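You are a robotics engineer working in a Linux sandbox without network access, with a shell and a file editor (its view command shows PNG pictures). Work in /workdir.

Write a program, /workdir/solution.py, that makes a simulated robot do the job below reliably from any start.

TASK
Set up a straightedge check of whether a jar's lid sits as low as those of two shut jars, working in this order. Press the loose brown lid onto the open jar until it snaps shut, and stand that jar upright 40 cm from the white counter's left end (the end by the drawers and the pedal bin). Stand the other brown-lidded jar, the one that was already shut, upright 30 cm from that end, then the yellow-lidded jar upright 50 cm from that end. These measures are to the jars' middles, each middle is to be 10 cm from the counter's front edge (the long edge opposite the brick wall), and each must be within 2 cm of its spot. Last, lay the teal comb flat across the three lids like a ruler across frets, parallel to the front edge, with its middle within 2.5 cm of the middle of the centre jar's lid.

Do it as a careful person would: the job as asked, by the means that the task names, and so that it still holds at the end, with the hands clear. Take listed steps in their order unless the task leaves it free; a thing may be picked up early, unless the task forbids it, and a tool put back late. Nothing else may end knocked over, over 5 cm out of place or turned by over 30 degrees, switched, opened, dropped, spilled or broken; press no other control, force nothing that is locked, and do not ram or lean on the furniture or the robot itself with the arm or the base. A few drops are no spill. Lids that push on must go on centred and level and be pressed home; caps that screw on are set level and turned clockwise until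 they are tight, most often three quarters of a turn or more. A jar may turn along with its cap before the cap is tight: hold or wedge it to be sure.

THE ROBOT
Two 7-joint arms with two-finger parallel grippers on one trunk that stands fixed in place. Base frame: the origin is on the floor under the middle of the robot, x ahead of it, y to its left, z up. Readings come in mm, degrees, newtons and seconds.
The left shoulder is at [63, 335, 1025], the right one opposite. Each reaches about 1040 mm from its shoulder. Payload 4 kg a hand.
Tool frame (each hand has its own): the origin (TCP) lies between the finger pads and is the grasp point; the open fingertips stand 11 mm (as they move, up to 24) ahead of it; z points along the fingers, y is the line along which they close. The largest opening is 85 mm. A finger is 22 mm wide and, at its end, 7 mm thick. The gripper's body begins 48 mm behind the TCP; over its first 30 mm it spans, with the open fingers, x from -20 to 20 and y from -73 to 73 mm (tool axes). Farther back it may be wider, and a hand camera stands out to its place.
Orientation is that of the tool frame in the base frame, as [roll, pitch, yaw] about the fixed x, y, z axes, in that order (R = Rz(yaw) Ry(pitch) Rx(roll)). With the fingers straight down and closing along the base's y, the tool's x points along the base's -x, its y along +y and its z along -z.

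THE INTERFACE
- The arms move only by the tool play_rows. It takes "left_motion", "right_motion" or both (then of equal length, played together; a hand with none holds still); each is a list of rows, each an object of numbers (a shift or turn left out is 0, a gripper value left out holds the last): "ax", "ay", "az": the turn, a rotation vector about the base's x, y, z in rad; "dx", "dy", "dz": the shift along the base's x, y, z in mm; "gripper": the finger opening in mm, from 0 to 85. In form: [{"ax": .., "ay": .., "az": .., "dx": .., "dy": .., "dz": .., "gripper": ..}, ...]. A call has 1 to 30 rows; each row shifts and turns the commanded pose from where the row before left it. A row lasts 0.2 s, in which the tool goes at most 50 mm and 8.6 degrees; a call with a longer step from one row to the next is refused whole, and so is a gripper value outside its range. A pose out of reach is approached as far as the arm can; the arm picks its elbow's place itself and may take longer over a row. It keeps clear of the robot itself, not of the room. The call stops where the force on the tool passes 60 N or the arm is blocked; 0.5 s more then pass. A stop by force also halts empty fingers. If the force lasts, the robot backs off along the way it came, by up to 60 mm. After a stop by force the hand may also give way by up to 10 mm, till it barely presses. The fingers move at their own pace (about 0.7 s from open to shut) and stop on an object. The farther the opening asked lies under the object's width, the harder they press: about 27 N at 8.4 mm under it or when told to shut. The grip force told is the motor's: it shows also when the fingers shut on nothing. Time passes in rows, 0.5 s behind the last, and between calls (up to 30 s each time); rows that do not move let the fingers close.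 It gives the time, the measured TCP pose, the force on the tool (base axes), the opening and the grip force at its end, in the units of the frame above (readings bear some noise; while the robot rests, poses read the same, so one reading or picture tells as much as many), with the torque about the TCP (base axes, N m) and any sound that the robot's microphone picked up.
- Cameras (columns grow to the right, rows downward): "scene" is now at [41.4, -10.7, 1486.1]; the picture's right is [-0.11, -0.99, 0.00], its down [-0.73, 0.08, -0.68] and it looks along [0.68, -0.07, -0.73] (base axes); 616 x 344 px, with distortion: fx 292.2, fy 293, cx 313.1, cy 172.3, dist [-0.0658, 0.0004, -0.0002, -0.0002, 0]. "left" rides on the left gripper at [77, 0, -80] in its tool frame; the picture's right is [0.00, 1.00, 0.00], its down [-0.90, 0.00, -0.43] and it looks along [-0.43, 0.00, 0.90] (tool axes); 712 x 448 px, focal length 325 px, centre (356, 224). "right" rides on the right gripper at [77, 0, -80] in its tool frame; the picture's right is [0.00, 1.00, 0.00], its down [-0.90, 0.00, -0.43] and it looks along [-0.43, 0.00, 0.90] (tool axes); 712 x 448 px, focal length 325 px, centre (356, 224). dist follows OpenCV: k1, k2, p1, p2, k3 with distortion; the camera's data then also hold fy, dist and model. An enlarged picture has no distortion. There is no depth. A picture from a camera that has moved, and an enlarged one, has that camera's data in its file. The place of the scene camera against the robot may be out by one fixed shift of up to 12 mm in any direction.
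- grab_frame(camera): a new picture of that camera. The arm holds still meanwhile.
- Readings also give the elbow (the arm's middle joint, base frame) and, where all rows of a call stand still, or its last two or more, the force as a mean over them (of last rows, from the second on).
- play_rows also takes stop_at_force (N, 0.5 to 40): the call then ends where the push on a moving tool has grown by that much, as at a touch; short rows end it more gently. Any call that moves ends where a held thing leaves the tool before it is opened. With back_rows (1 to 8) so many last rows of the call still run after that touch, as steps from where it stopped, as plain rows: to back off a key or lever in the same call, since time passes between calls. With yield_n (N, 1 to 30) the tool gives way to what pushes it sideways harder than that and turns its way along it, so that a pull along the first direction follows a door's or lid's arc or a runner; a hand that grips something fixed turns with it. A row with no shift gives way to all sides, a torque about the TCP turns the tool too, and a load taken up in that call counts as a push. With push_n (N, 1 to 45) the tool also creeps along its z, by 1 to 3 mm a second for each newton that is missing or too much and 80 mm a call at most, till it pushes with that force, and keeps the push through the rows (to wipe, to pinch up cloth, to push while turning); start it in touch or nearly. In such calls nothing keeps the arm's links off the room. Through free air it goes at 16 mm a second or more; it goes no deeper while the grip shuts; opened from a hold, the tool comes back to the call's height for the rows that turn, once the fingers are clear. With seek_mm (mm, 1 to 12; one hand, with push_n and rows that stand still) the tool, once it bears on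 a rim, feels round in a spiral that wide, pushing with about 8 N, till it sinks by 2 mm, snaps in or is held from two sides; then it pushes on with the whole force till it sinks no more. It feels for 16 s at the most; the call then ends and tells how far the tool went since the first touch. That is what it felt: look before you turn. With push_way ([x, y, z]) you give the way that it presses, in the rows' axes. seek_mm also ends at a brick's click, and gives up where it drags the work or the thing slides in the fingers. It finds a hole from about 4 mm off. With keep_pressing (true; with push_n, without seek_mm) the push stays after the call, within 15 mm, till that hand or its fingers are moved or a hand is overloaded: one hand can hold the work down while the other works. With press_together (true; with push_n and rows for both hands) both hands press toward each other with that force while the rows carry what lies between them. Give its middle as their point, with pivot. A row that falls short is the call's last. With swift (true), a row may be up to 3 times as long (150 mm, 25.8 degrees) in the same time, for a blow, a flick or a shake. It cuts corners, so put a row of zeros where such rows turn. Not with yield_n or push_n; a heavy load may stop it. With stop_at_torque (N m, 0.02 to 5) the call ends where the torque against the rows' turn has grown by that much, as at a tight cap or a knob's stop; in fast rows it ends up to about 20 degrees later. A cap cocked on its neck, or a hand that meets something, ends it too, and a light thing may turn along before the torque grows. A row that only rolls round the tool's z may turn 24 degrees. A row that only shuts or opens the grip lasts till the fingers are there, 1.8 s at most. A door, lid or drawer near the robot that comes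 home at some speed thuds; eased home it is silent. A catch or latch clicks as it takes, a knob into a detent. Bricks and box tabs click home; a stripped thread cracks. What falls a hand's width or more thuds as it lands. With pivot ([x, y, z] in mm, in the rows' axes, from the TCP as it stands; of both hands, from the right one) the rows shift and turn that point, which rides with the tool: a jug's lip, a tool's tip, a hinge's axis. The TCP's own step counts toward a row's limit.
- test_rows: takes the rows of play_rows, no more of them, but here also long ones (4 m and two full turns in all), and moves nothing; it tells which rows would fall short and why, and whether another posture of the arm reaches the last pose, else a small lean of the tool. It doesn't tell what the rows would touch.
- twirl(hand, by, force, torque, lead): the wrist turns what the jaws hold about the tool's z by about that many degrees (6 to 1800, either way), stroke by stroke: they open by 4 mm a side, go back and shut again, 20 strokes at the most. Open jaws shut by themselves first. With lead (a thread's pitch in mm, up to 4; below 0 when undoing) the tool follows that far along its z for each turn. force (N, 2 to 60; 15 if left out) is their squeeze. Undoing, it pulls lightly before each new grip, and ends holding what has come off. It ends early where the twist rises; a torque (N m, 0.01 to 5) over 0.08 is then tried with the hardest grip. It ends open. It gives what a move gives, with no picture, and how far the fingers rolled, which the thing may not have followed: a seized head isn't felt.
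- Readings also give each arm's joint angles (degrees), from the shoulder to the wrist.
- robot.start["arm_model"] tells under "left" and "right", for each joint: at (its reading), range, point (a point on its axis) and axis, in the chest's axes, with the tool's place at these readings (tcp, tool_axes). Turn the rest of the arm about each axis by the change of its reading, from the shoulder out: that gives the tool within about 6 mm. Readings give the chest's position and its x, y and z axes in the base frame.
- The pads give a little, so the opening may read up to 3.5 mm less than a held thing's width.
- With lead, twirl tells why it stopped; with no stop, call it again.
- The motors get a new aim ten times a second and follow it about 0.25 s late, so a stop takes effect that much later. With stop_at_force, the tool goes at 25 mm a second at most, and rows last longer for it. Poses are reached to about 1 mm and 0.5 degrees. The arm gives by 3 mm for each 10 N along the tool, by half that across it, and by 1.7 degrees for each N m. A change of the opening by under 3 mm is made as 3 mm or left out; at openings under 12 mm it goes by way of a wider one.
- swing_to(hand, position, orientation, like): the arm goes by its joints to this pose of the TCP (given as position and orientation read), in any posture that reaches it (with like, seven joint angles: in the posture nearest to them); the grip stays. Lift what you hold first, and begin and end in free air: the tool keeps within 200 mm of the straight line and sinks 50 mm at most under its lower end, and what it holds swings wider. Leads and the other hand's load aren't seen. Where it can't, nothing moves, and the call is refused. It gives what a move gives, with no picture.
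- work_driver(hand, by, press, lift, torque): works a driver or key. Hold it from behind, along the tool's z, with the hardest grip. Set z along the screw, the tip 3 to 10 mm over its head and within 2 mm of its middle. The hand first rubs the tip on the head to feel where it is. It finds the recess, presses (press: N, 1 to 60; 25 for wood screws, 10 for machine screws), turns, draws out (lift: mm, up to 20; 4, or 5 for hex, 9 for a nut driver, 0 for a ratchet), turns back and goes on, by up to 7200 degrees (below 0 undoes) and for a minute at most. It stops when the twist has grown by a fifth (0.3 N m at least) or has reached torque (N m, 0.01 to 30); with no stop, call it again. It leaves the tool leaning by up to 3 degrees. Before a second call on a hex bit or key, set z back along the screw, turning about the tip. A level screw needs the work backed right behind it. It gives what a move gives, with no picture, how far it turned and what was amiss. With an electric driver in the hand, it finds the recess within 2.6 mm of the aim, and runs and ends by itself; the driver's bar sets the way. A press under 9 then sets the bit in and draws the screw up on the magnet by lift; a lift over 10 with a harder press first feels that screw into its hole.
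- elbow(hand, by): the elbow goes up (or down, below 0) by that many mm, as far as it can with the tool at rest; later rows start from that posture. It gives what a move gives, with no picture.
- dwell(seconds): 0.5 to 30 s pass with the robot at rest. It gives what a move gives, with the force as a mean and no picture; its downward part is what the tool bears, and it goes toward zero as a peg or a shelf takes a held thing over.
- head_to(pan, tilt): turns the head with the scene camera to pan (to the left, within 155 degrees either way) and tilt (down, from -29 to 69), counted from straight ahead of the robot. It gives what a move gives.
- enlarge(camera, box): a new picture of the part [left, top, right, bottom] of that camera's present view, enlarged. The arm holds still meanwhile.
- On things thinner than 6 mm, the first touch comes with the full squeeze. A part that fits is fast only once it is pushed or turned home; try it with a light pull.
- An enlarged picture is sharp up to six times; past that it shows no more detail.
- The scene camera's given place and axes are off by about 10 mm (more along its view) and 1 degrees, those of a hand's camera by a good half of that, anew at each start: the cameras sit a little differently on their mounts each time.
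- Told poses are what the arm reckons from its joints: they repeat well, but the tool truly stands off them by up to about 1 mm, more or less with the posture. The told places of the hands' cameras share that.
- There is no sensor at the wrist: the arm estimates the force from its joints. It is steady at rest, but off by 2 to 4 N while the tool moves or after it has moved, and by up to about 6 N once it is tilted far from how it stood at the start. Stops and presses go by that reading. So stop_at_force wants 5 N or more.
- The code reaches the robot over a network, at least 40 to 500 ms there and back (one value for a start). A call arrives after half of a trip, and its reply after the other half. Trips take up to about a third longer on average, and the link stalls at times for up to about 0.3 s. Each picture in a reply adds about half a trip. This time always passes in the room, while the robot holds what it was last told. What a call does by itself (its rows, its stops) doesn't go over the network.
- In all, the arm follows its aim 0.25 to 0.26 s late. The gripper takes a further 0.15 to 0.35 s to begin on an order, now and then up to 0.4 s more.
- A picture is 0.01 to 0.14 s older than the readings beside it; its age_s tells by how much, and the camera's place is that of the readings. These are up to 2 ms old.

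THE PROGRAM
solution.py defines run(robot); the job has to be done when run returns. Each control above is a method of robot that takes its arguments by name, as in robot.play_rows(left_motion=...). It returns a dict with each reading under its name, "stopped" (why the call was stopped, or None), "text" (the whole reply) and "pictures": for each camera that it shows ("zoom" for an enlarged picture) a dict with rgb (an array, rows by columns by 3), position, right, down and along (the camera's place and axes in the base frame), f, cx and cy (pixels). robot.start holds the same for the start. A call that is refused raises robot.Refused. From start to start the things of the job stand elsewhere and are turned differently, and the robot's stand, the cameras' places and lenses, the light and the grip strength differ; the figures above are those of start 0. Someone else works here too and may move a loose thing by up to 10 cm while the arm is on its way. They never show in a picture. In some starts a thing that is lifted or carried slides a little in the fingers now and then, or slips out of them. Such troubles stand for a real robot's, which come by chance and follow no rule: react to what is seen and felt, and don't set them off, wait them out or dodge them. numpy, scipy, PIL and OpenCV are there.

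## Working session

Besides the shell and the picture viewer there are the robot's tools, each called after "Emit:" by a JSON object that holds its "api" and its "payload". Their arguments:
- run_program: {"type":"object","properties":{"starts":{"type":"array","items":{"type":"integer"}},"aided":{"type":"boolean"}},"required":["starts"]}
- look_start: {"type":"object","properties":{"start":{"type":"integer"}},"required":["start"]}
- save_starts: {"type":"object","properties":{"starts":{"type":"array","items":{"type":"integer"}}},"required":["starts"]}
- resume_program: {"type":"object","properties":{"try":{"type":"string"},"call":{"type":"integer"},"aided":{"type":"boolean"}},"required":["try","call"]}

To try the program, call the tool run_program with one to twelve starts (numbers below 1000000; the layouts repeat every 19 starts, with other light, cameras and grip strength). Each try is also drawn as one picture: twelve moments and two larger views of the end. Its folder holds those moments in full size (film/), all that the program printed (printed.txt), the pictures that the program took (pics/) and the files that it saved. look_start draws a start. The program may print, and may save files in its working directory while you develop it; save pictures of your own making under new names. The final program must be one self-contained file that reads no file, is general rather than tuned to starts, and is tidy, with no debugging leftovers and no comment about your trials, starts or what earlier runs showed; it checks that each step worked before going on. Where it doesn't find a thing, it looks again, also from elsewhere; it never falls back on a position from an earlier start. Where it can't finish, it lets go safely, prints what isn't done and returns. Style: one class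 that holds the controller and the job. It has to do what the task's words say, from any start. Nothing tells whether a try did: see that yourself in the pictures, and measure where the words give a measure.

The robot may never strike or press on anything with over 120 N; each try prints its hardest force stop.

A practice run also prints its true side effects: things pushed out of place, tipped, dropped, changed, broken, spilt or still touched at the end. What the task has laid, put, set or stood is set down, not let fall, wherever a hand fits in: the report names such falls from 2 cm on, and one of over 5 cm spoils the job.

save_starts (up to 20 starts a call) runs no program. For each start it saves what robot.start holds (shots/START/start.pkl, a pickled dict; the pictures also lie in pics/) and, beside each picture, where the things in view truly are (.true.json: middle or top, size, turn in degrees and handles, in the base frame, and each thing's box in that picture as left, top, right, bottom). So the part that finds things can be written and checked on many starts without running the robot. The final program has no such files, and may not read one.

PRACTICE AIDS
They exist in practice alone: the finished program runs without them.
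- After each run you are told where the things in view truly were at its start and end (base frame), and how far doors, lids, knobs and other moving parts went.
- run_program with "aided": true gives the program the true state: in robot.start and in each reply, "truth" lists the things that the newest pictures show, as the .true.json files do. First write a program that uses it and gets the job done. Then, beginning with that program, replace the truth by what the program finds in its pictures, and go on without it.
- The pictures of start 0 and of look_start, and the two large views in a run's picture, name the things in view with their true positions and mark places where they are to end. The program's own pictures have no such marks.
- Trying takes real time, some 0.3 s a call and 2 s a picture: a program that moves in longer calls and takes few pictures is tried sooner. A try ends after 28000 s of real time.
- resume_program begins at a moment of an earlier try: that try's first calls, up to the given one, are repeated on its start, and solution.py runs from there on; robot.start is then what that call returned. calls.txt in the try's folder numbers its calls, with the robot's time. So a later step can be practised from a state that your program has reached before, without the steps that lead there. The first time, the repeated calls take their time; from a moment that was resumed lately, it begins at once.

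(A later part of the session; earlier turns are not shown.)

View /workdir/tmp/m0.png

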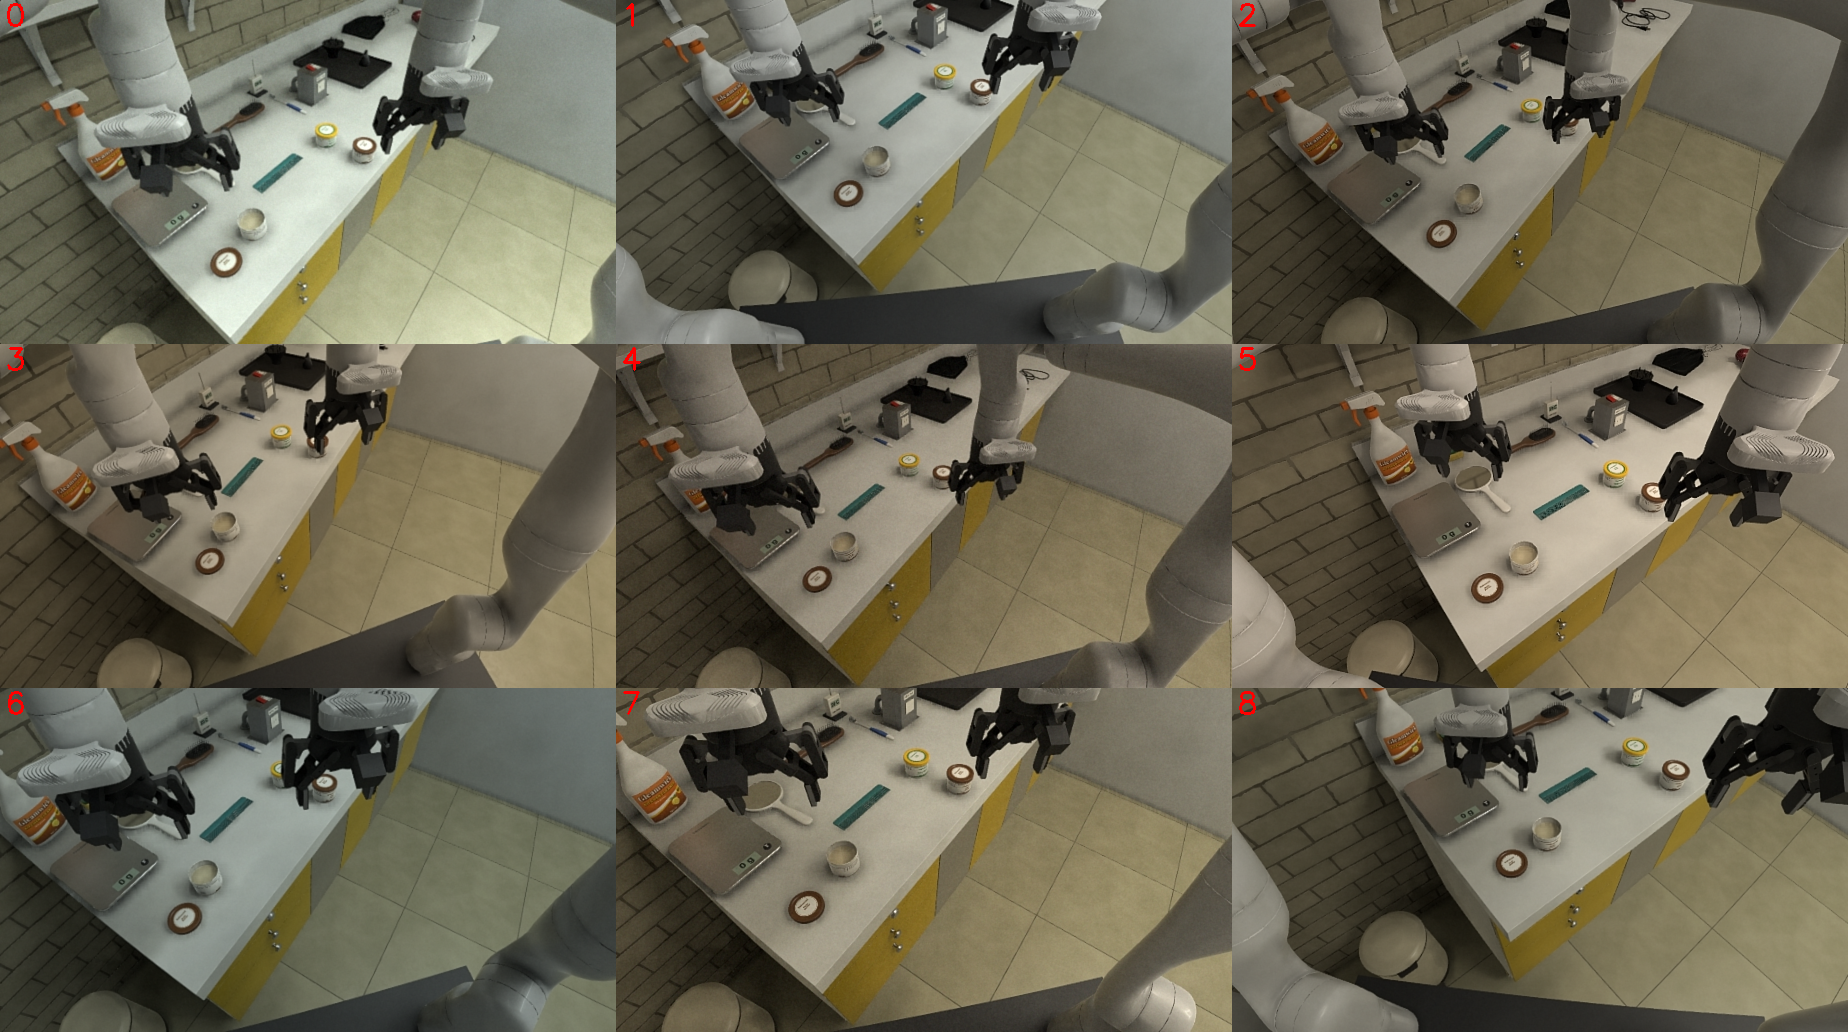

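View /workdir/tmp/m1.png

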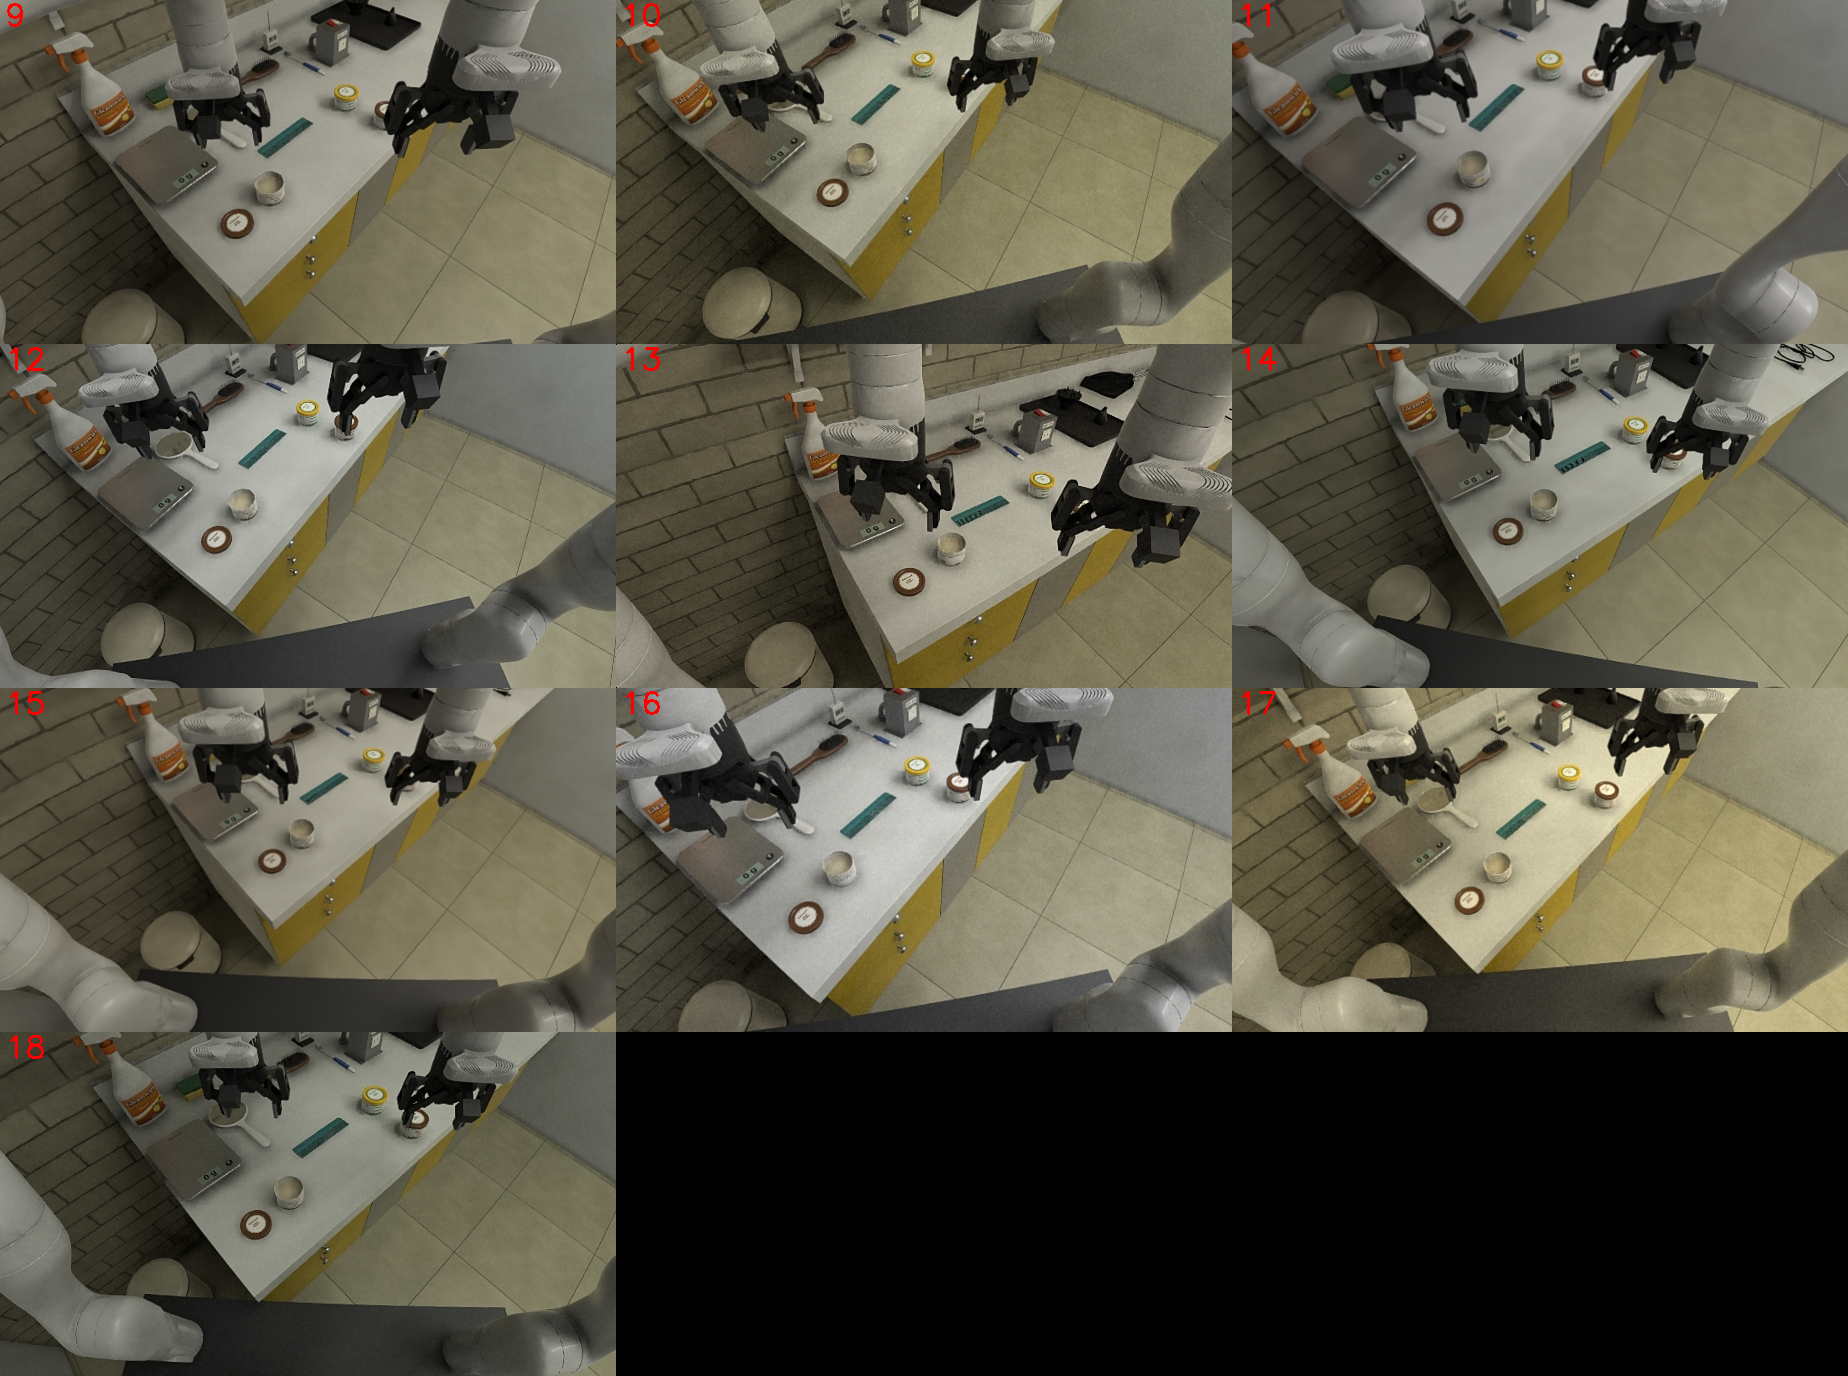

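```bash
cd /workdir; cat > tmp/lay.py <<'E'
import pickle,json,numpy as np
for i in range(19):
    s=pickle.load(open(f'shots/{i}/start.pkl','rb'))
    th={}
    for c in ['scene','left','right']:
        for t in json.load(open(f'shots/{i}/pics/000_{c}.true.json'))['things']:
            th[(t['name'],tuple(t.get('centre',t.get('top'))))]=t
    st=[t for t in th.values() if t['name']=='counter front strip'][0]
    a=np.radians(st['yaw']);u=np.array([np.cos(a),np.sin(a)]);v=np.array([-u[1],u[0]])
    c=np.array(st['top'][:2])
    print(i,'strip',st['top'],st['size'],st['yaw'],'L',s['left_position'],s['left_orientation'],'R',s['right_position'],s['right_orientation'], s['head pan, tilt'])
    for t in th.values():
        if 'size' in t and 'centre' in t:
            p=np.array(t['centre'][:2])-c
            print('    ',t['name'],t['centre'],t['size'],round(t['yaw']-st['yaw']),'uv',round(p@u),round(p@v))
E
python3 tmp/lay.py
```

```text
0 strip [594.0, -56.0, 900.0] [780.0, 230.0] -45.0 L [349.4, 140.1, 1177.9] [-180.0, 0.0, -179.9] R [404.7, -218.6, 1171.7] [179.9, 0.1, -179.9] [-6.2, 47.1]
     body butter jar [446.0, 96.0, 925.0] [64.0, 64.0, 49.0] 125 uv -212 3
     body butter jar [665.0, -226.0, 925.0] [64.0, 64.0, 49.0] 0 uv 170 -70
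     clay mask jar [750.0, -127.0, 925.0] [64.0, 64.0, 49.0] 0 uv 161 60
     comb [636.0, 29.0, 902.0] [175.0, 40.0, 4.0] 0 uv -30 90
     lid [368.0, 156.0, 905.0] [72.0, 72.0, 10.0] 0 uv -310 -10
     lid [665.0, -226.0, 948.0] [72.0, 72.0, 10.0] 0 uv 170 -70
     kitchen scale [548.0, 343.0, 909.0] [170.0, 220.0, 18.0] 0 uv -315 250
     lid [750.0, -127.0, 948.0] [72.0, 72.0, 10.0] 0 uv 161 60
1 strip [594.0, -56.0, 900.0] [780.0, 230.0] -45.0 L [422.1, 183.0, 1105.2] [-180.0, 0.0, -179.9] R [410.7, -208.0, 1155.1] [179.9, 0.2, 180.0] [-6.5, 56.2]
     body butter jar [438.0, 85.0, 925.0] [64.0, 64.0, 49.0] 0 uv -210 -11
     body butter jar [665.0, -226.0, 925.0] [64.0, 64.0, 49.0] 0 uv 170 -70
     clay mask jar [750.0, -127.0, 925.0] [64.0, 64.0, 49.0] 0 uv 161 60
     comb [642.0, 12.0, 902.0] [175.0, 40.0, 4.0] 0 uv -14 82
     lid [368.0, 156.0, 905.0] [72.0, 72.0, 10.0] 0 uv -310 -10
     kitchen scale [548.0, 343.0, 909.0] [170.0, 220.0, 18.0] 0 uv -315 250
     lid [665.0, -226.0, 948.0] [72.0, 72.0, 10.0] 0 uv 170 -70
     hand mirror [672.0, 241.0, 906.0] [235.0, 115.0, 12.0] 93 uv -155 265
     lid [750.0, -127.0, 948.0] [72.0, 72.0, 10.0] 0 uv 161 60
2 strip [594.0, -56.0, 900.0] [780.0, 230.0] -45.0 L [434.2, 151.3, 1105.0] [180.0, 0.0, -180.0] R [425.1, -175.3, 1105.6] [179.9, 0.1, 180.0] [-12.0, 50.8]
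     body butter jar [438.0, 85.0, 925.0] [64.0, 64.0, 49.0] 0 uv -210 -11
     body butter jar [665.0, -226.0, 925.0] [64.0, 64.0, 49.0] 0 uv 170 -70
     clay mask jar [750.0, -127.0, 925.0] [64.0, 64.0, 49.0] 0 uv 161 60
     comb [659.0, 26.0, 902.0] [175.0, 40.0, 4.0] 0 uv -12 104
     lid [368.0, 156.0, 905.0] [72.0, 72.0, 10.0] 0 uv -310 -10
     lid [665.0, -226.0, 948.0] [72.0, 72.0, 10.0] 0 uv 170 -70
     kitchen scale [548.0, 343.0, 909.0] [170.0, 220.0, 18.0] 0 uv -315 250
     hand mirror [672.0, 241.0, 906.0] [235.0, 115.0, 12.0] 93 uv -155 265
     lid [750.0, -127.0, 948.0] [72.0, 72.0, 10.0] 0 uv 161 60
3 strip [629.0, -92.0, 900.0] [780.0, 230.0] -45.0 L [364.4, 93.4, 1145.4] [-180.0, 0.0, -180.0] R [408.1, -210.9, 1170.4] [180.0, 0.0, -179.9] [-18.2, 53.3]
     body butter jar [476.0, 66.0, 925.0] [64.0, 64.0, 49.0] 168 uv -220 4
     body butter jar [700.0, -261.0, 925.0] [64.0, 64.0, 49.0] 0 uv 170 -69
     clay mask jar [785.0, -162.0, 925.0] [64.0, 64.0, 49.0] 0 uv 160 61
     comb [672.0, -7.0, 902.0] [175.0, 40.0, 4.0] 0 uv -30 91
     lid [403.0, 120.0, 905.0] [72.0, 72.0, 10.0] 0 uv -310 -10
     lid [700.0, -261.0, 948.0] [72.0, 72.0, 10.0] 0 uv 170 -69
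     kitchen scale [583.0, 308.0, 909.0] [170.0, 220.0, 18.0] 0 uv -315 250
     lid [785.0, -162.0, 948.0] [72.0, 72.0, 10.0] 0 uv 160 61
4 strip [629.0, -21.0, 900.0] [780.0, 230.0] -45.0 L [337.0, 168.2, 1179.6] [-179.9, 0.1, -179.8] R [413.5, -201.4, 1105.3] [-180.0, 0.0, -180.0] [-12.0, 47.0]
     body butter jar [474.0, 120.0, 925.0] [64.0, 64.0, 49.0] 0 uv -209 -10
     body butter jar [700.0, -191.0, 925.0] [64.0, 64.0, 49.0] 0 uv 170 -70
     clay mask jar [785.0, -92.0, 925.0] [64.0, 64.0, 49.0] 0 uv 161 60
     comb [665.0, 75.0, 902.0] [175.0, 40.0, 4.0] 0 uv -42 93
     lid [403.0, 191.0, 905.0] [72.0, 72.0, 10.0] 0 uv -310 -10
     lid [700.0, -191.0, 948.0] [72.0, 72.0, 10.0] 0 uv 170 -70
     lid [785.0, -92.0, 948.0] [72.0, 72.0, 10.0] 0 uv 161 60
     kitchen scale [583.0, 379.0, 909.0] [170.0, 220.0, 18.0] 0 uv -315 250
5 strip [559.0, -21.0, 900.0] [780.0, 230.0] -45.0 L [413.5, 199.5, 1161.7] [-180.0, -0.1, 180.0] R [337.9, -164.8, 1179.5] [180.0, 0.0, -180.0] [6.9, 48.6]
     body butter jar [403.0, 120.0, 925.0] [64.0, 64.0, 49.0] 0 uv -210 -11
     body butter jar [629.0, -191.0, 925.0] [64.0, 64.0, 49.0] 0 uv 170 -71
     clay mask jar [714.0, -92.0, 925.0] [64.0, 64.0, 49.0] 0 uv 160 59
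     comb [616.0, 52.0, 902.0] [175.0, 40.0, 4.0] 0 uv -11 92
     lid [332.0, 191.0, 905.0] [72.0, 72.0, 10.0] 0 uv -310 -11
     kitchen scale [513.0, 378.0, 909.0] [170.0, 220.0, 18.0] 0 uv -315 250
     lid [629.0, -191.0, 948.0] [72.0, 72.0, 10.0] 0 uv 170 -71
     hand mirror [637.0, 276.0, 906.0] [235.0, 115.0, 12.0] 93 uv -155 265
     lid [714.0, -92.0, 948.0] [72.0, 72.0, 10.0] 0 uv 160 59
6 strip [594.0, -56.0, 900.0] [780.0, 230.0] -45.0 L [356.8, 118.1, 1166.4] [-180.0, 0.0, 179.9] R [347.3, -144.4, 1192.4] [-180.0, 0.0, -179.9] [-14.7, 53.0]
     body butter jar [443.0, 103.0, 925.0] [64.0, 64.0, 49.0] 177 uv -219 6
     body butter jar [665.0, -226.0, 925.0] [64.0, 64.0, 49.0] 0 uv 170 -70
     clay mask jar [750.0, -127.0, 925.0] [64.0, 64.0, 49.0] 0 uv 161 60
     comb [640.0, 46.0, 902.0] [175.0, 40.0, 4.0] 0 uv -40 105
     lid [368.0, 156.0, 905.0] [72.0, 72.0, 10.0] 0 uv -310 -10
     kitchen scale [548.0, 343.0, 909.0] [170.0, 220.0, 18.0] 0 uv -315 250
     lid [665.0, -226.0, 948.0] [72.0, 72.0, 10.0] 0 uv 170 -70
7 strip [594.0, -56.0, 900.0] [780.0, 230.0] -45.0 L [357.9, 116.5, 1189.6] [179.9, 0.0, -179.8] R [404.5, -219.3, 1164.6] [179.9, 0.1, 180.0] [-10.2, 54.1]
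     body butter jar [457.0, 77.0, 925.0] [64.0, 64.0, 49.0] 120 uv -191 -3
     body butter jar [665.0, -226.0, 925.0] [64.0, 64.0, 49.0] 0 uv 170 -70
     clay mask jar [750.0, -127.0, 925.0] [64.0, 64.0, 49.0] 0 uv 161 60
     comb [636.0, 29.0, 902.0] [175.0, 40.0, 4.0] 0 uv -30 90
     lid [368.0, 156.0, 905.0] [72.0, 72.0, 10.0] 0 uv -310 -10
     lid [665.0, -226.0, 948.0] [72.0, 72.0, 10.0] 0 uv 170 -70
     kitchen scale [548.0, 343.0, 909.0] [170.0, 220.0, 18.0] 0 uv -315 250
     lid [750.0, -127.0, 948.0] [72.0, 72.0, 10.0] 0 uv 161 60
8 strip [629.0, -92.0, 900.0] [780.0, 230.0] -45.0 L [438.7, 136.0, 1104.5] [179.9, -0.1, 179.9] R [314.1, -207.6, 1225.2] [179.7, 0.1, -179.9] [6.5, 55.3]
     body butter jar [474.0, 50.0, 925.0] [64.0, 64.0, 49.0] 0 uv -210 -9
     body butter jar [700.0, -261.0, 925.0] [64.0, 64.0, 49.0] 0 uv 170 -69
     clay mask jar [785.0, -162.0, 925.0] [64.0, 64.0, 49.0] 0 uv 160 61
     comb [666.0, 12.0, 902.0] [175.0, 40.0, 4.0] 0 uv -47 100
     lid [403.0, 120.0, 905.0] [72.0, 72.0, 10.0] 0 uv -310 -10
     kitchen scale [583.0, 308.0, 909.0] [170.0, 220.0, 18.0] 0 uv -315 250
     hand mirror [707.0, 206.0, 906.0] [235.0, 115.0, 12.0] 93 uv -156 266
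9 strip [629.0, -92.0, 900.0] [780.0, 230.0] -45.0 L [448.1, 102.6, 1104.8] [-180.0, 0.0, -179.9] R [323.1, -193.0, 1196.0] [180.0, 0.0, 180.0] [-3.4, 50.1]
     body butter jar [474.0, 50.0, 925.0] [64.0, 64.0, 49.0] 0 uv -210 -9
     body butter jar [700.0, -261.0, 925.0] [64.0, 64.0, 49.0] 0 uv 170 -69
     clay mask jar [785.0, -162.0, 925.0] [64.0, 64.0, 49.0] 0 uv 160 61
     comb [663.0, 13.0, 902.0] [175.0, 40.0, 4.0] 0 uv -50 98
     lid [403.0, 120.0, 905.0] [72.0, 72.0, 10.0] 0 uv -310 -10
     kitchen scale [583.0, 308.0, 909.0] [170.0, 220.0, 18.0] 0 uv -315 250
     hand mirror [707.0, 206.0, 906.0] [235.0, 115.0, 12.0] 93 uv -156 266
10 strip [629.0, -92.0, 900.0] [780.0, 230.0] -45.0 L [436.0, 147.5, 1105.2] [-180.0, 0.0, -179.9] R [411.2, -206.4, 1105.6] [-180.0, 0.1, -180.0] [-12.6, 56.6]
     body butter jar [465.0, 46.0, 925.0] [64.0, 64.0, 49.0] 5 uv -214 -18
     body butter jar [700.0, -261.0, 925.0] [64.0, 64.0, 49.0] 0 uv 170 -69
     clay mask jar [785.0, -162.0, 925.0] [64.0, 64.0, 49.0] 0 uv 160 61
     comb [672.0, -7.0, 902.0] [175.0, 40.0, 4.0] 0 uv -30 91
     lid [403.0, 120.0, 905.0] [72.0, 72.0, 10.0] 0 uv -310 -10
     kitchen scale [583.0, 308.0, 909.0] [170.0, 220.0, 18.0] 0 uv -315 250
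     lid [700.0, -261.0, 948.0] [72.0, 72.0, 10.0] 0 uv 170 -69
     hand mirror [707.0, 206.0, 906.0] [235.0, 115.0, 12.0] 93 uv -156 266
     lid [785.0, -162.0, 948.0] [72.0, 72.0, 10.0] 0 uv 160 61
11 strip [559.0, -92.0, 900.0] [780.0, 230.0] -45.0 L [367.7, 79.3, 1138.5] [180.0, 0.0, -180.0] R [392.7, -238.6, 1134.2] [-180.0, 0.0, -179.9] [-10.7, 56.1]
     body butter jar [422.0, 55.0, 925.0] [64.0, 64.0, 49.0] -52 uv -201 7
     body butter jar [629.0, -261.0, 925.0] [64.0, 64.0, 49.0] 0 uv 169 -70
     clay mask jar [714.0, -162.0, 925.0] [64.0, 64.0, 49.0] 0 uv 159 60
     comb [620.0, -12.0, 902.0] [175.0, 40.0, 4.0] 0 uv -13 100
     lid [332.0, 120.0, 905.0] [72.0, 72.0, 10.0] 0 uv -310 -11
     lid [629.0, -261.0, 948.0] [72.0, 72.0, 10.0] 0 uv 169 -70
     kitchen scale [513.0, 308.0, 909.0] [170.0, 220.0, 18.0] 0 uv -315 250
     lid [714.0, -162.0, 948.0] [72.0, 72.0, 10.0] 0 uv 159 60
     hand mirror [636.0, 205.0, 906.0] [235.0, 115.0, 12.0] 93 uv -156 264
12 strip [594.0, -57.0, 900.0] [780.0, 230.0] -45.0 L [428.7, 165.4, 1132.6] [-179.9, -0.1, -180.0] R [339.1, -162.4, 1206.6] [-180.0, 0.0, 180.0] [-10.9, 57.8]
     body butter jar [438.0, 85.0, 925.0] [64.0, 64.0, 49.0] 0 uv -211 -10
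     body butter jar [665.0, -226.0, 925.0] [64.0, 64.0, 49.0] 0 uv 170 -69
     clay mask jar [750.0, -127.0, 925.0] [64.0, 64.0, 49.0] 0 uv 160 61
     comb [651.0, 23.0, 902.0] [175.0, 40.0, 4.0] 0 uv -16 97
     lid [368.0, 156.0, 905.0] [72.0, 72.0, 10.0] 0 uv -310 -9
     kitchen scale [548.0, 343.0, 909.0] [170.0, 220.0, 18.0] 0 uv -315 250
     hand mirror [672.0, 241.0, 906.0] [235.0, 115.0, 12.0] 93 uv -156 266
     lid [665.0, -226.0, 948.0] [72.0, 72.0, 10.0] 0 uv 170 -69
13 strip [665.0, -56.0, 900.0] [780.0, 230.0] -45.0 L [351.2, 134.2, 1181.3] [-179.9, -0.1, -179.9] R [351.0, -134.2, 1177.1] [180.0, 0.0, -179.9] [13.5, 44.0]
     body butter jar [531.0, 80.0, 925.0] [64.0, 64.0, 49.0] 174 uv -191 1
     body butter jar [735.0, -226.0, 925.0] [64.0, 64.0, 49.0] 0 uv 170 -71
     clay mask jar [820.0, -127.0, 925.0] [64.0, 64.0, 49.0] 0 uv 160 59
     comb [707.0, 29.0, 902.0] [175.0, 40.0, 4.0] 0 uv -30 90
     lid [438.0, 156.0, 905.0] [72.0, 72.0, 10.0] 0 uv -310 -11
     kitchen scale [619.0, 343.0, 909.0] [170.0, 220.0, 18.0] 0 uv -315 250
14 strip [594.0, -56.0, 900.0] [780.0, 230.0] -45.0 L [352.6, 131.3, 1173.3] [-180.0, 0.2, -179.9] R [428.9, -165.2, 1105.6] [180.0, 0.0, -179.9] [9.7, 56.6]
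     body butter jar [438.0, 85.0, 925.0] [64.0, 64.0, 49.0] 0 uv -210 -11
     body butter jar [665.0, -226.0, 925.0] [64.0, 64.0, 49.0] 0 uv 170 -70
     clay mask jar [750.0, -127.0, 925.0] [64.0, 64.0, 49.0] 0 uv 161 60
     comb [643.0, 9.0, 902.0] [175.0, 40.0, 4.0] 0 uv -11 81
     lid [368.0, 156.0, 905.0] [72.0, 72.0, 10.0] 0 uv -310 -10
     lid [665.0, -226.0, 948.0] [72.0, 72.0, 10.0] 0 uv 170 -70
     lid [750.0, -127.0, 948.0] [72.0, 72.0, 10.0] 0 uv 161 60
     kitchen scale [548.0, 343.0, 909.0] [170.0, 220.0, 18.0] 0 uv -315 250
15 strip [629.0, -92.0, 900.0] [780.0, 230.0] -45.0 L [357.9, 114.0, 1161.9] [-180.0, -0.1, -179.9] R [421.1, -185.4, 1105.0] [180.0, 0.0, -180.0] [2.3, 57.0]
     body butter jar [474.0, 49.0, 925.0] [64.0, 64.0, 49.0] 0 uv -209 -10
     body butter jar [700.0, -262.0, 925.0] [64.0, 64.0, 49.0] 0 uv 170 -70
     clay mask jar [785.0, -163.0, 925.0] [64.0, 64.0, 49.0] 0 uv 161 60
     comb [680.0, -9.0, 902.0] [175.0, 40.0, 4.0] 0 uv -23 95
     lid [403.0, 120.0, 905.0] [72.0, 72.0, 10.0] 0 uv -310 -10
     lid [700.0, -262.0, 948.0] [72.0, 72.0, 10.0] 0 uv 170 -70
     kitchen scale [583.0, 308.0, 909.0] [170.0, 220.0, 18.0] 0 uv -315 250
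     lid [785.0, -163.0, 948.0] [72.0, 72.0, 10.0] 0 uv 161 60
16 strip [559.0, -21.0, 900.0] [780.0, 230.0] -45.0 L [335.5, 171.6, 1179.0] [-180.0, 0.0, 180.0] R [334.0, -173.7, 1189.6] [180.0, 0.0, -180.0] [-8.4, 55.0]
     body butter jar [424.0, 116.0, 925.0] [64.0, 64.0, 49.0] 99 uv -192 1
     body butter jar [629.0, -191.0, 925.0] [64.0, 64.0, 49.0] 0 uv 170 -71
     clay mask jar [714.0, -92.0, 925.0] [64.0, 64.0, 49.0] 0 uv 160 59
     comb [601.0, 50.0, 902.0] [175.0, 40.0, 4.0] 0 uv -21 80
     lid [332.0, 191.0, 905.0] [72.0, 72.0, 10.0] 0 uv -310 -11
     lid [629.0, -191.0, 948.0] [72.0, 72.0, 10.0] 0 uv 170 -71
     kitchen scale [513.0, 379.0, 909.0] [170.0, 220.0, 18.0] 0 uv -315 250
     hand mirror [636.0, 276.0, 906.0] [235.0, 115.0, 12.0] 93 uv -156 264
17 strip [523.0, -56.0, 900.0] [780.0, 230.0] -45.0 L [416.6, 194.7, 1125.5] [-180.0, 0.0, -180.0] R [407.0, -213.6, 1173.9] [179.9, 0.0, -179.9] [-5.1, 57.5]
     body butter jar [368.0, 85.0, 925.0] [64.0, 64.0, 49.0] 0 uv -209 -10
     body butter jar [594.0, -226.0, 925.0] [64.0, 64.0, 49.0] 0 uv 170 -70
     clay mask jar [679.0, -127.0, 925.0] [64.0, 64.0, 49.0] 0 uv 161 60
     comb [547.0, 24.0, 902.0] [175.0, 40.0, 4.0] 0 uv -40 74
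     lid [297.0, 156.0, 905.0] [72.0, 72.0, 10.0] 0 uv -310 -10
     kitchen scale [477.0, 343.0, 909.0] [170.0, 220.0, 18.0] 0 uv -315 250
     lid [594.0, -226.0, 948.0] [72.0, 72.0, 10.0] 0 uv 170 -70
     hand mirror [601.0, 241.0, 906.0] [235.0, 115.0, 12.0] 93 uv -155 265
     lid [679.0, -127.0, 948.0] [72.0, 72.0, 10.0] 0 uv 161 60
     spray bottle [633.0, 520.0, 1035.0] [111.0, 58.0, 270.0] 10 uv -330 485
18 strip [523.0, -57.0, 900.0] [780.0, 230.0] -45.0 L [435.5, 146.9, 1105.4] [180.0, 0.0, -180.0] R [420.5, -186.3, 1105.4] [179.9, 0.1, -180.0] [2.8, 60.4]
     body butter jar [368.0, 85.0, 925.0] [64.0, 64.0, 49.0] 0 uv -210 -9
     body butter jar [594.0, -226.0, 925.0] [64.0, 64.0, 49.0] 0 uv 170 -69
     clay mask jar [679.0, -127.0, 925.0] [64.0, 64.0, 49.0] 0 uv 160 61
     comb [563.0, 17.0, 902.0] [175.0, 40.0, 4.0] 0 uv -24 81
     lid [297.0, 156.0, 905.0] [72.0, 72.0, 10.0] 0 uv -310 -9
     lid [594.0, -226.0, 948.0] [72.0, 72.0, 10.0] 0 uv 170 -69
     kitchen scale [477.0, 343.0, 909.0] [170.0, 220.0, 18.0] 0 uv -315 250
     hand mirror [601.0, 241.0, 906.0] [235.0, 115.0, 12.0] 93 uv -156 266
     lid [679.0, -127.0, 948.0] [72.0, 72.0, 10.0] 0 uv 160 61
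     spray bottle [633.0, 520.0, 1035.0] [111.0, 58.0, 270.0] 10 uv -330 486
```

```bash
cd /workdir; cat > tmp/base.py <<'E'
import numpy as np, pickle, cv2, time
from scipy.spatial.transform import Rotation as Rot
def frame(psi,th):
    p,t=np.radians(psi),np.radians(th)
    x=np.array([np.cos(p)*np.cos(t),np.sin(p)*np.cos(t),np.sin(t)]);z=np.array([np.cos(p)*np.sin(t),np.sin(p)*np.sin(t),-np.cos(t)])
    return np.column_stack([x,np.cross(z,x),z])
class B:
    def __init__(s,robot):
        s.r=robot;s.last=robot.start;s.psi={'left':-180.,'right':180.};s.th={'left':0.,'right':0.};s.n=0;s.log=[]
    def pos(s,h): return np.array(s.last[h+'_position'],float)
    def R(s,h): return Rot.from_euler('xyz',s.last[h+'_orientation'],degrees=True).as_matrix()
    def rows(s,h,p,psi,th,step=45,grip=None):
        p0=s.pos(h);p=np.array(p,float)
        n=int(max(1,np.ceil(np.linalg.norm(p-p0)/step),np.ceil(np.hypot(psi-s.psi[h],th-s.th[h])/7.5)))
        Rp=s.R(h);out=[]
        for i in range(1,n+1):
            R=frame(s.psi[h]+(psi-s.psi[h])*i/n,s.th[h]+(th-s.th[h])*i/n)
            a=Rot.from_matrix(R@Rp.T).as_rotvec();Rp=R;d=(p-p0)/n
            row=dict(dx=d[0],dy=d[1],dz=d[2],ax=a[0],ay=a[1],az=a[2])
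            if grip is not None: row['gripper']=grip
            out.append({k:float(v) for k,v in row.items()})
        s.psi[h]=psi;s.th[h]=th
        return out
    def go(s,h,p,psi=None,th=None,step=45,grip=None,**kw):
        psi=s.psi[h] if psi is None else psi; th=s.th[h] if th is None else th
        rows=s.rows(h,p,psi,th,step,grip)
        for i in range(0,len(rows),30):
            s.play(h,rows[i:i+30],**kw)
            if s.last['stopped']:break
        print('   want',np.round(p,1),psi,th)
    def play(s,h,rows,**kw):
        t=time.time()
        s.last=s.r.play_rows(**{h+'_motion':rows},**kw);s.show(h,time.time()-t)
    def show(s,h,dt=0):
        l=s.last
        extra=[x for x in l['text'].split('\n') if not x.startswith(('left_','right_','t:','chest','head'))]
        print(f"t={l['t']} {h} p={l[h+'_position']} o={l[h+'_orientation']} F={l[h+'_ft_force']} T={l[h+'_ft_torque']} w={l[h+'_grip_width']} g={l[h+'_grasp_force']} j={l[h+'_joint angles']} stop={l['stopped']} pics={list(l.get('pictures',{}))} {extra} real={dt:.1f}")
    def grip(s,h,w): s.play(h,[dict(gripper=float(w))])
    def shot(s,cam,tag='',box=None):
        r=s.r.grab_frame(camera=cam) if box is None else s.r.enlarge(camera=cam,box=box)
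        p=r['pictures'][cam if box is None else 'zoom']
        s.log.append(dict(tag=tag,cam=cam,pic=p,state={k:v for k,v in s.last.items() if k not in('pictures','text')},truth=r.get('truth'),keys=list(r)))
        return p
    def save(s): pickle.dump(s.log,open('log.pkl','wb'))
    def thing(s,name,k=0,key=None):
        T=[t for t in s.r.start['truth'] if t['name']==name]
        if key: T.sort(key=key)
        return np.array(T[k]['centre'],float)
def px(p,P):
    d=np.array(P,float)-p['position'];z=d@p['along']
    return np.array([p['cx']+p['f']*(d@p['right'])/z,p['cy']+p['f']*(d@p['down'])/z])
E
cat tmp/base.py > solution.py; cat >> solution.py <<'E'
def run(robot):
    b=B(robot)
    print(robot.start['truth'][:2])
    lid=b.thing('lid',0,lambda t:t['centre'][2]);jar=b.thing('body butter jar',0,lambda t:t['centre'][0])
    b.go('right',[330,-430,1150],20,0)
    print(b.last['text']); print(list(b.last))
    b.go('left',[330,400,1150],-20,0)
    b.shot('scene','parked')
    r=robot.test_rows(left_motion=[dict(dx=100.),dict(dx=400.,dy=-300.)]);print({k:v for k,v in r.items()})
    b.go('left',[400,120,1120],-35,10)
    p=b.shot('left','over')
    print(b.log[-1]['keys'])
    c=px(p,jar);z=b.shot('left','zoomjar',[int(c[0]-60),int(c[1]-60),int(c[0]+60),int(c[1]+60)]);print({k:(v if k!='rgb' else v.shape) for k,v in z.items()},c)
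    b.go('left',[lid[0],lid[1],960],-45,0);b.shot('left','overlid')
    b.go('left',[jar[0],jar[1],1000],-45,0);b.shot('left','overjar')
    b.go('left',[540,-30,1000],-45,0)
    for w in [85,76,60,44,20,0]:
        b.go('left',[540,-30,932],grip=w);b.grip('left',w)
        b.go('left',[540,-30,905],step=1.0,stop_at_force=6)
        b.last=robot.dwell(seconds=0.5);b.show('left')
        b.go('left',[540,-30,932])
    b.go('left',[600,0,1100],-30,20,grip=85);b.shot('left','overcomb')
    b.go('left',[330,400,1150],-20,0)
    b.go('right',[650,-180,1100],15,25);b.shot('right','overjars')
    b.save()
E
```

```text
(no output)
```

Emit:
{"api": "run_program", "payload": {"starts": [0], "aided": true}}

```text
start 0: the program ran to its end; ended at 82 s after 47 calls; force stops 0; side effects: none; picture: runs/002_start0/film.png
truly, at the start (base frame, mm): body butter jar middle [446.0, 96.0, 925.0], turned 80.0 degrees; counter front strip top [594.0, -56.0, 900.0], turned -45.0 degrees; body butter jar middle [665.0, -226.0, 925.0], turned -45.0 degrees; clay mask jar middle [750.0, -127.0, 925.0], turned -45.0 degrees; comb middle [636.0, 29.0, 902.0], turned -45.0 degrees; lid middle [368.0, 156.0, 905.0], turned -45.0 degrees; kitchen scale tare button middle [526.0, 243.0, 919.0], slid to -0.0 (shut 0.0, open 2.0); lid middle [665.0, -226.0, 948.0], turned -45.0 degrees; kitchen scale middle [548.0, 343.0, 909.0], turned -45.0 degrees; lid middle [750.0, -127.0, 948.0], turned -45.0 degrees
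truly, at the end (base frame, mm): body butter jar middle [446.0, 96.0, 925.0], turned 80.0 degrees; counter front strip top [594.0, -56.0, 900.0], turned -45.0 degrees; body butter jar middle [665.0, -226.0, 925.0], turned -45.0 degrees; clay mask jar middle [750.0, -127.0, 925.0], turned -45.0 degrees; comb middle [636.0, 29.0, 902.0], turned -45.0 degrees; lid middle [368.0, 156.0, 905.0], turned -45.0 degrees; lid middle [665.0, -226.0, 948.0], turned -45.0 degrees; lid middle [750.0, -127.0, 948.0], turned -45.0 degrees; kitchen scale middle [548.0, 343.0, 909.0], turned -45.0 degrees; kitchen scale tare button middle [526.0, 243.0, 919.0], slid to -0.0 (shut 0.0, open 2.0); spray bottle trigger middle [673.0, 541.0, 1125.0], turned to -0.0 degrees (shut 0.0, open 20.0); outlet switch middle [1026.0, -112.0, 1017.0], turned to -12.0 degrees (shut -12.0, open 12.0); toothbrush middle [979.0, -17.0, 908.0], turned 43.0 degrees; spray bottle middle [703.0, 520.0, 1035.0], turned -35.0 degrees
truly, parts that move: kitchen scale tare button slides from 0 (shut) to 2 (open) mm: -0 at the start, -0 to -0 on the way, -0 at the end; spray bottle trigger turns from 0 (shut) to 20 (open) degrees: -0 at the start, -0 to -0 on the way, -0 at the end; second drawer slides from 0 (shut) to 485 (open) mm: 0 at the start, 0 to 0 on the way, 0 at the end; outlet switch turns from -12 (shut) to 12 (open) degrees: -12 at the start, -12 to -12 on the way, -12 at the end
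0]"] real=1.0
   want [540 -30 932] -45 0
t=66.8 left p=[540.4, -30.4, 930.9] o=[-179.7, 0.1, -45.1] F=[0.6, 1.9, -0.4] T=[-0.44, 0.0, 0.0] w=0.0 g=19.9 j=[34.3, 45.3, -5.7, 59.9, 4.5, 75.1, 5.6] stop=None pics=[] ["left joints allow a turn about the tool's z of: [190.0, -210.0]"] real=1.6
   want [540 -30 932] -45 0
t=67.7 left p=[540.4, -30.4, 931.0] o=[-179.7, 0.1, -45.1] F=[0.6, 1.9, -0.4] T=[-0.44, 0.01, 0.0] w=0.0 g=19.9 j=[34.3, 45.3, -5.7, 59.9, 4.5, 75.1, 5.6] stop=None pics=[] ["left joints allow a turn about the tool's z of: [190.0, -210.0]"] real=1.3
t=71.0 left p=[540.5, -29.5, 924.4] o=[179.9, -0.1, -45.1] F=[-0.6, 1.5, 0.6] T=[-0.22, -0.11, 0.06] w=0.0 g=19.4 j=[33.9, 45.3, -5.9, 61.0, 4.3, 73.7, 5.8] stop=stopped in row 13 (left hand): the force on the tool changed by as much as was asked; the commanded pose now lies on the row's line, as far along as the tool got pics=[] ["left joints allow a turn about the tool's z of: [190.0, -210.0]", "stopped in row 13 (left hand): the force on the tool changed by as much as was asked; the commanded pose now lies on the row's line, as far along as the tool got"] real=4.5
   want [540 -30 905] -45 0
t=72.2 left p=[540.6, -29.7, 924.4] o=[179.9, -0.2, -45.1] F=[-0.3, 1.2, -0.2] T=[-0.25, -0.13, 0.06] w=0.0 g=19.8 j=[33.9, 45.3, -5.9, 61.1, 4.3, 73.6, 5.8] stop=None pics=[] [] real=0.0
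t=73.0 left p=[539.4, -29.9, 932.0] o=[-179.7, 0.2, -44.6] F=[-1.6, 1.4, -1.3] T=[-0.21, -0.39, -0.05] w=0.0 g=19.9 j=[34.4, 45.1, -5.6, 60.1, 4.5, 75.1, 5.0] stop=None pics=[] ["left joints allow a turn about the tool's z of: [190.0, -200.0]"] real=1.0
   want [540 -30 932] -45 0
t=74.7 left p=[600.0, -0.2, 1100.2] o=[179.6, -20.1, -30.0] F=[0.3, 2.0, -0.8] T=[-0.47, 0.08, -0.14] w=85.3 g=0.0 j=[29.7, 30.4, -3.2, 59.1, 2.1, 70.4, -2.5] stop=None pics=[] ["left joints allow a turn about the tool's z of: [200.0, -190.0]"] real=2.2
   want [ 600    0 1100] -30 20
t=78.7 left p=[331.6, 400.2, 1149.4] o=[180.0, 0.0, -20.1] F=[0.3, 1.5, -0.3] T=[-0.35, -0.1, 0.03] w=85.3 g=0.1 j=[0.2, -5.1, 13.3, 92.3, 1.1, 92.7, 33.3] stop=None pics=[] ["left joints allow a turn about the tool's z of: [140.0, -210.0]"] real=3.9
   want [ 330  400 1150] -20 0
t=82.1 right p=[649.9, -180.8, 1099.9] o=[-180.0, -24.7, 15.1] F=[0.5, 0.6, -0.2] T=[-0.19, 0.19, 0.08] w=85.3 g=0.0 j=[-8.4, 27.7, -38.1, 71.3, 22.5, 62.3, -13.9] stop=None pics=[] ["right joints allow a turn about the tool's z of: [180.0, -210.0]"] real=4.7
   want [ 650 -180 1100] 15 25
```

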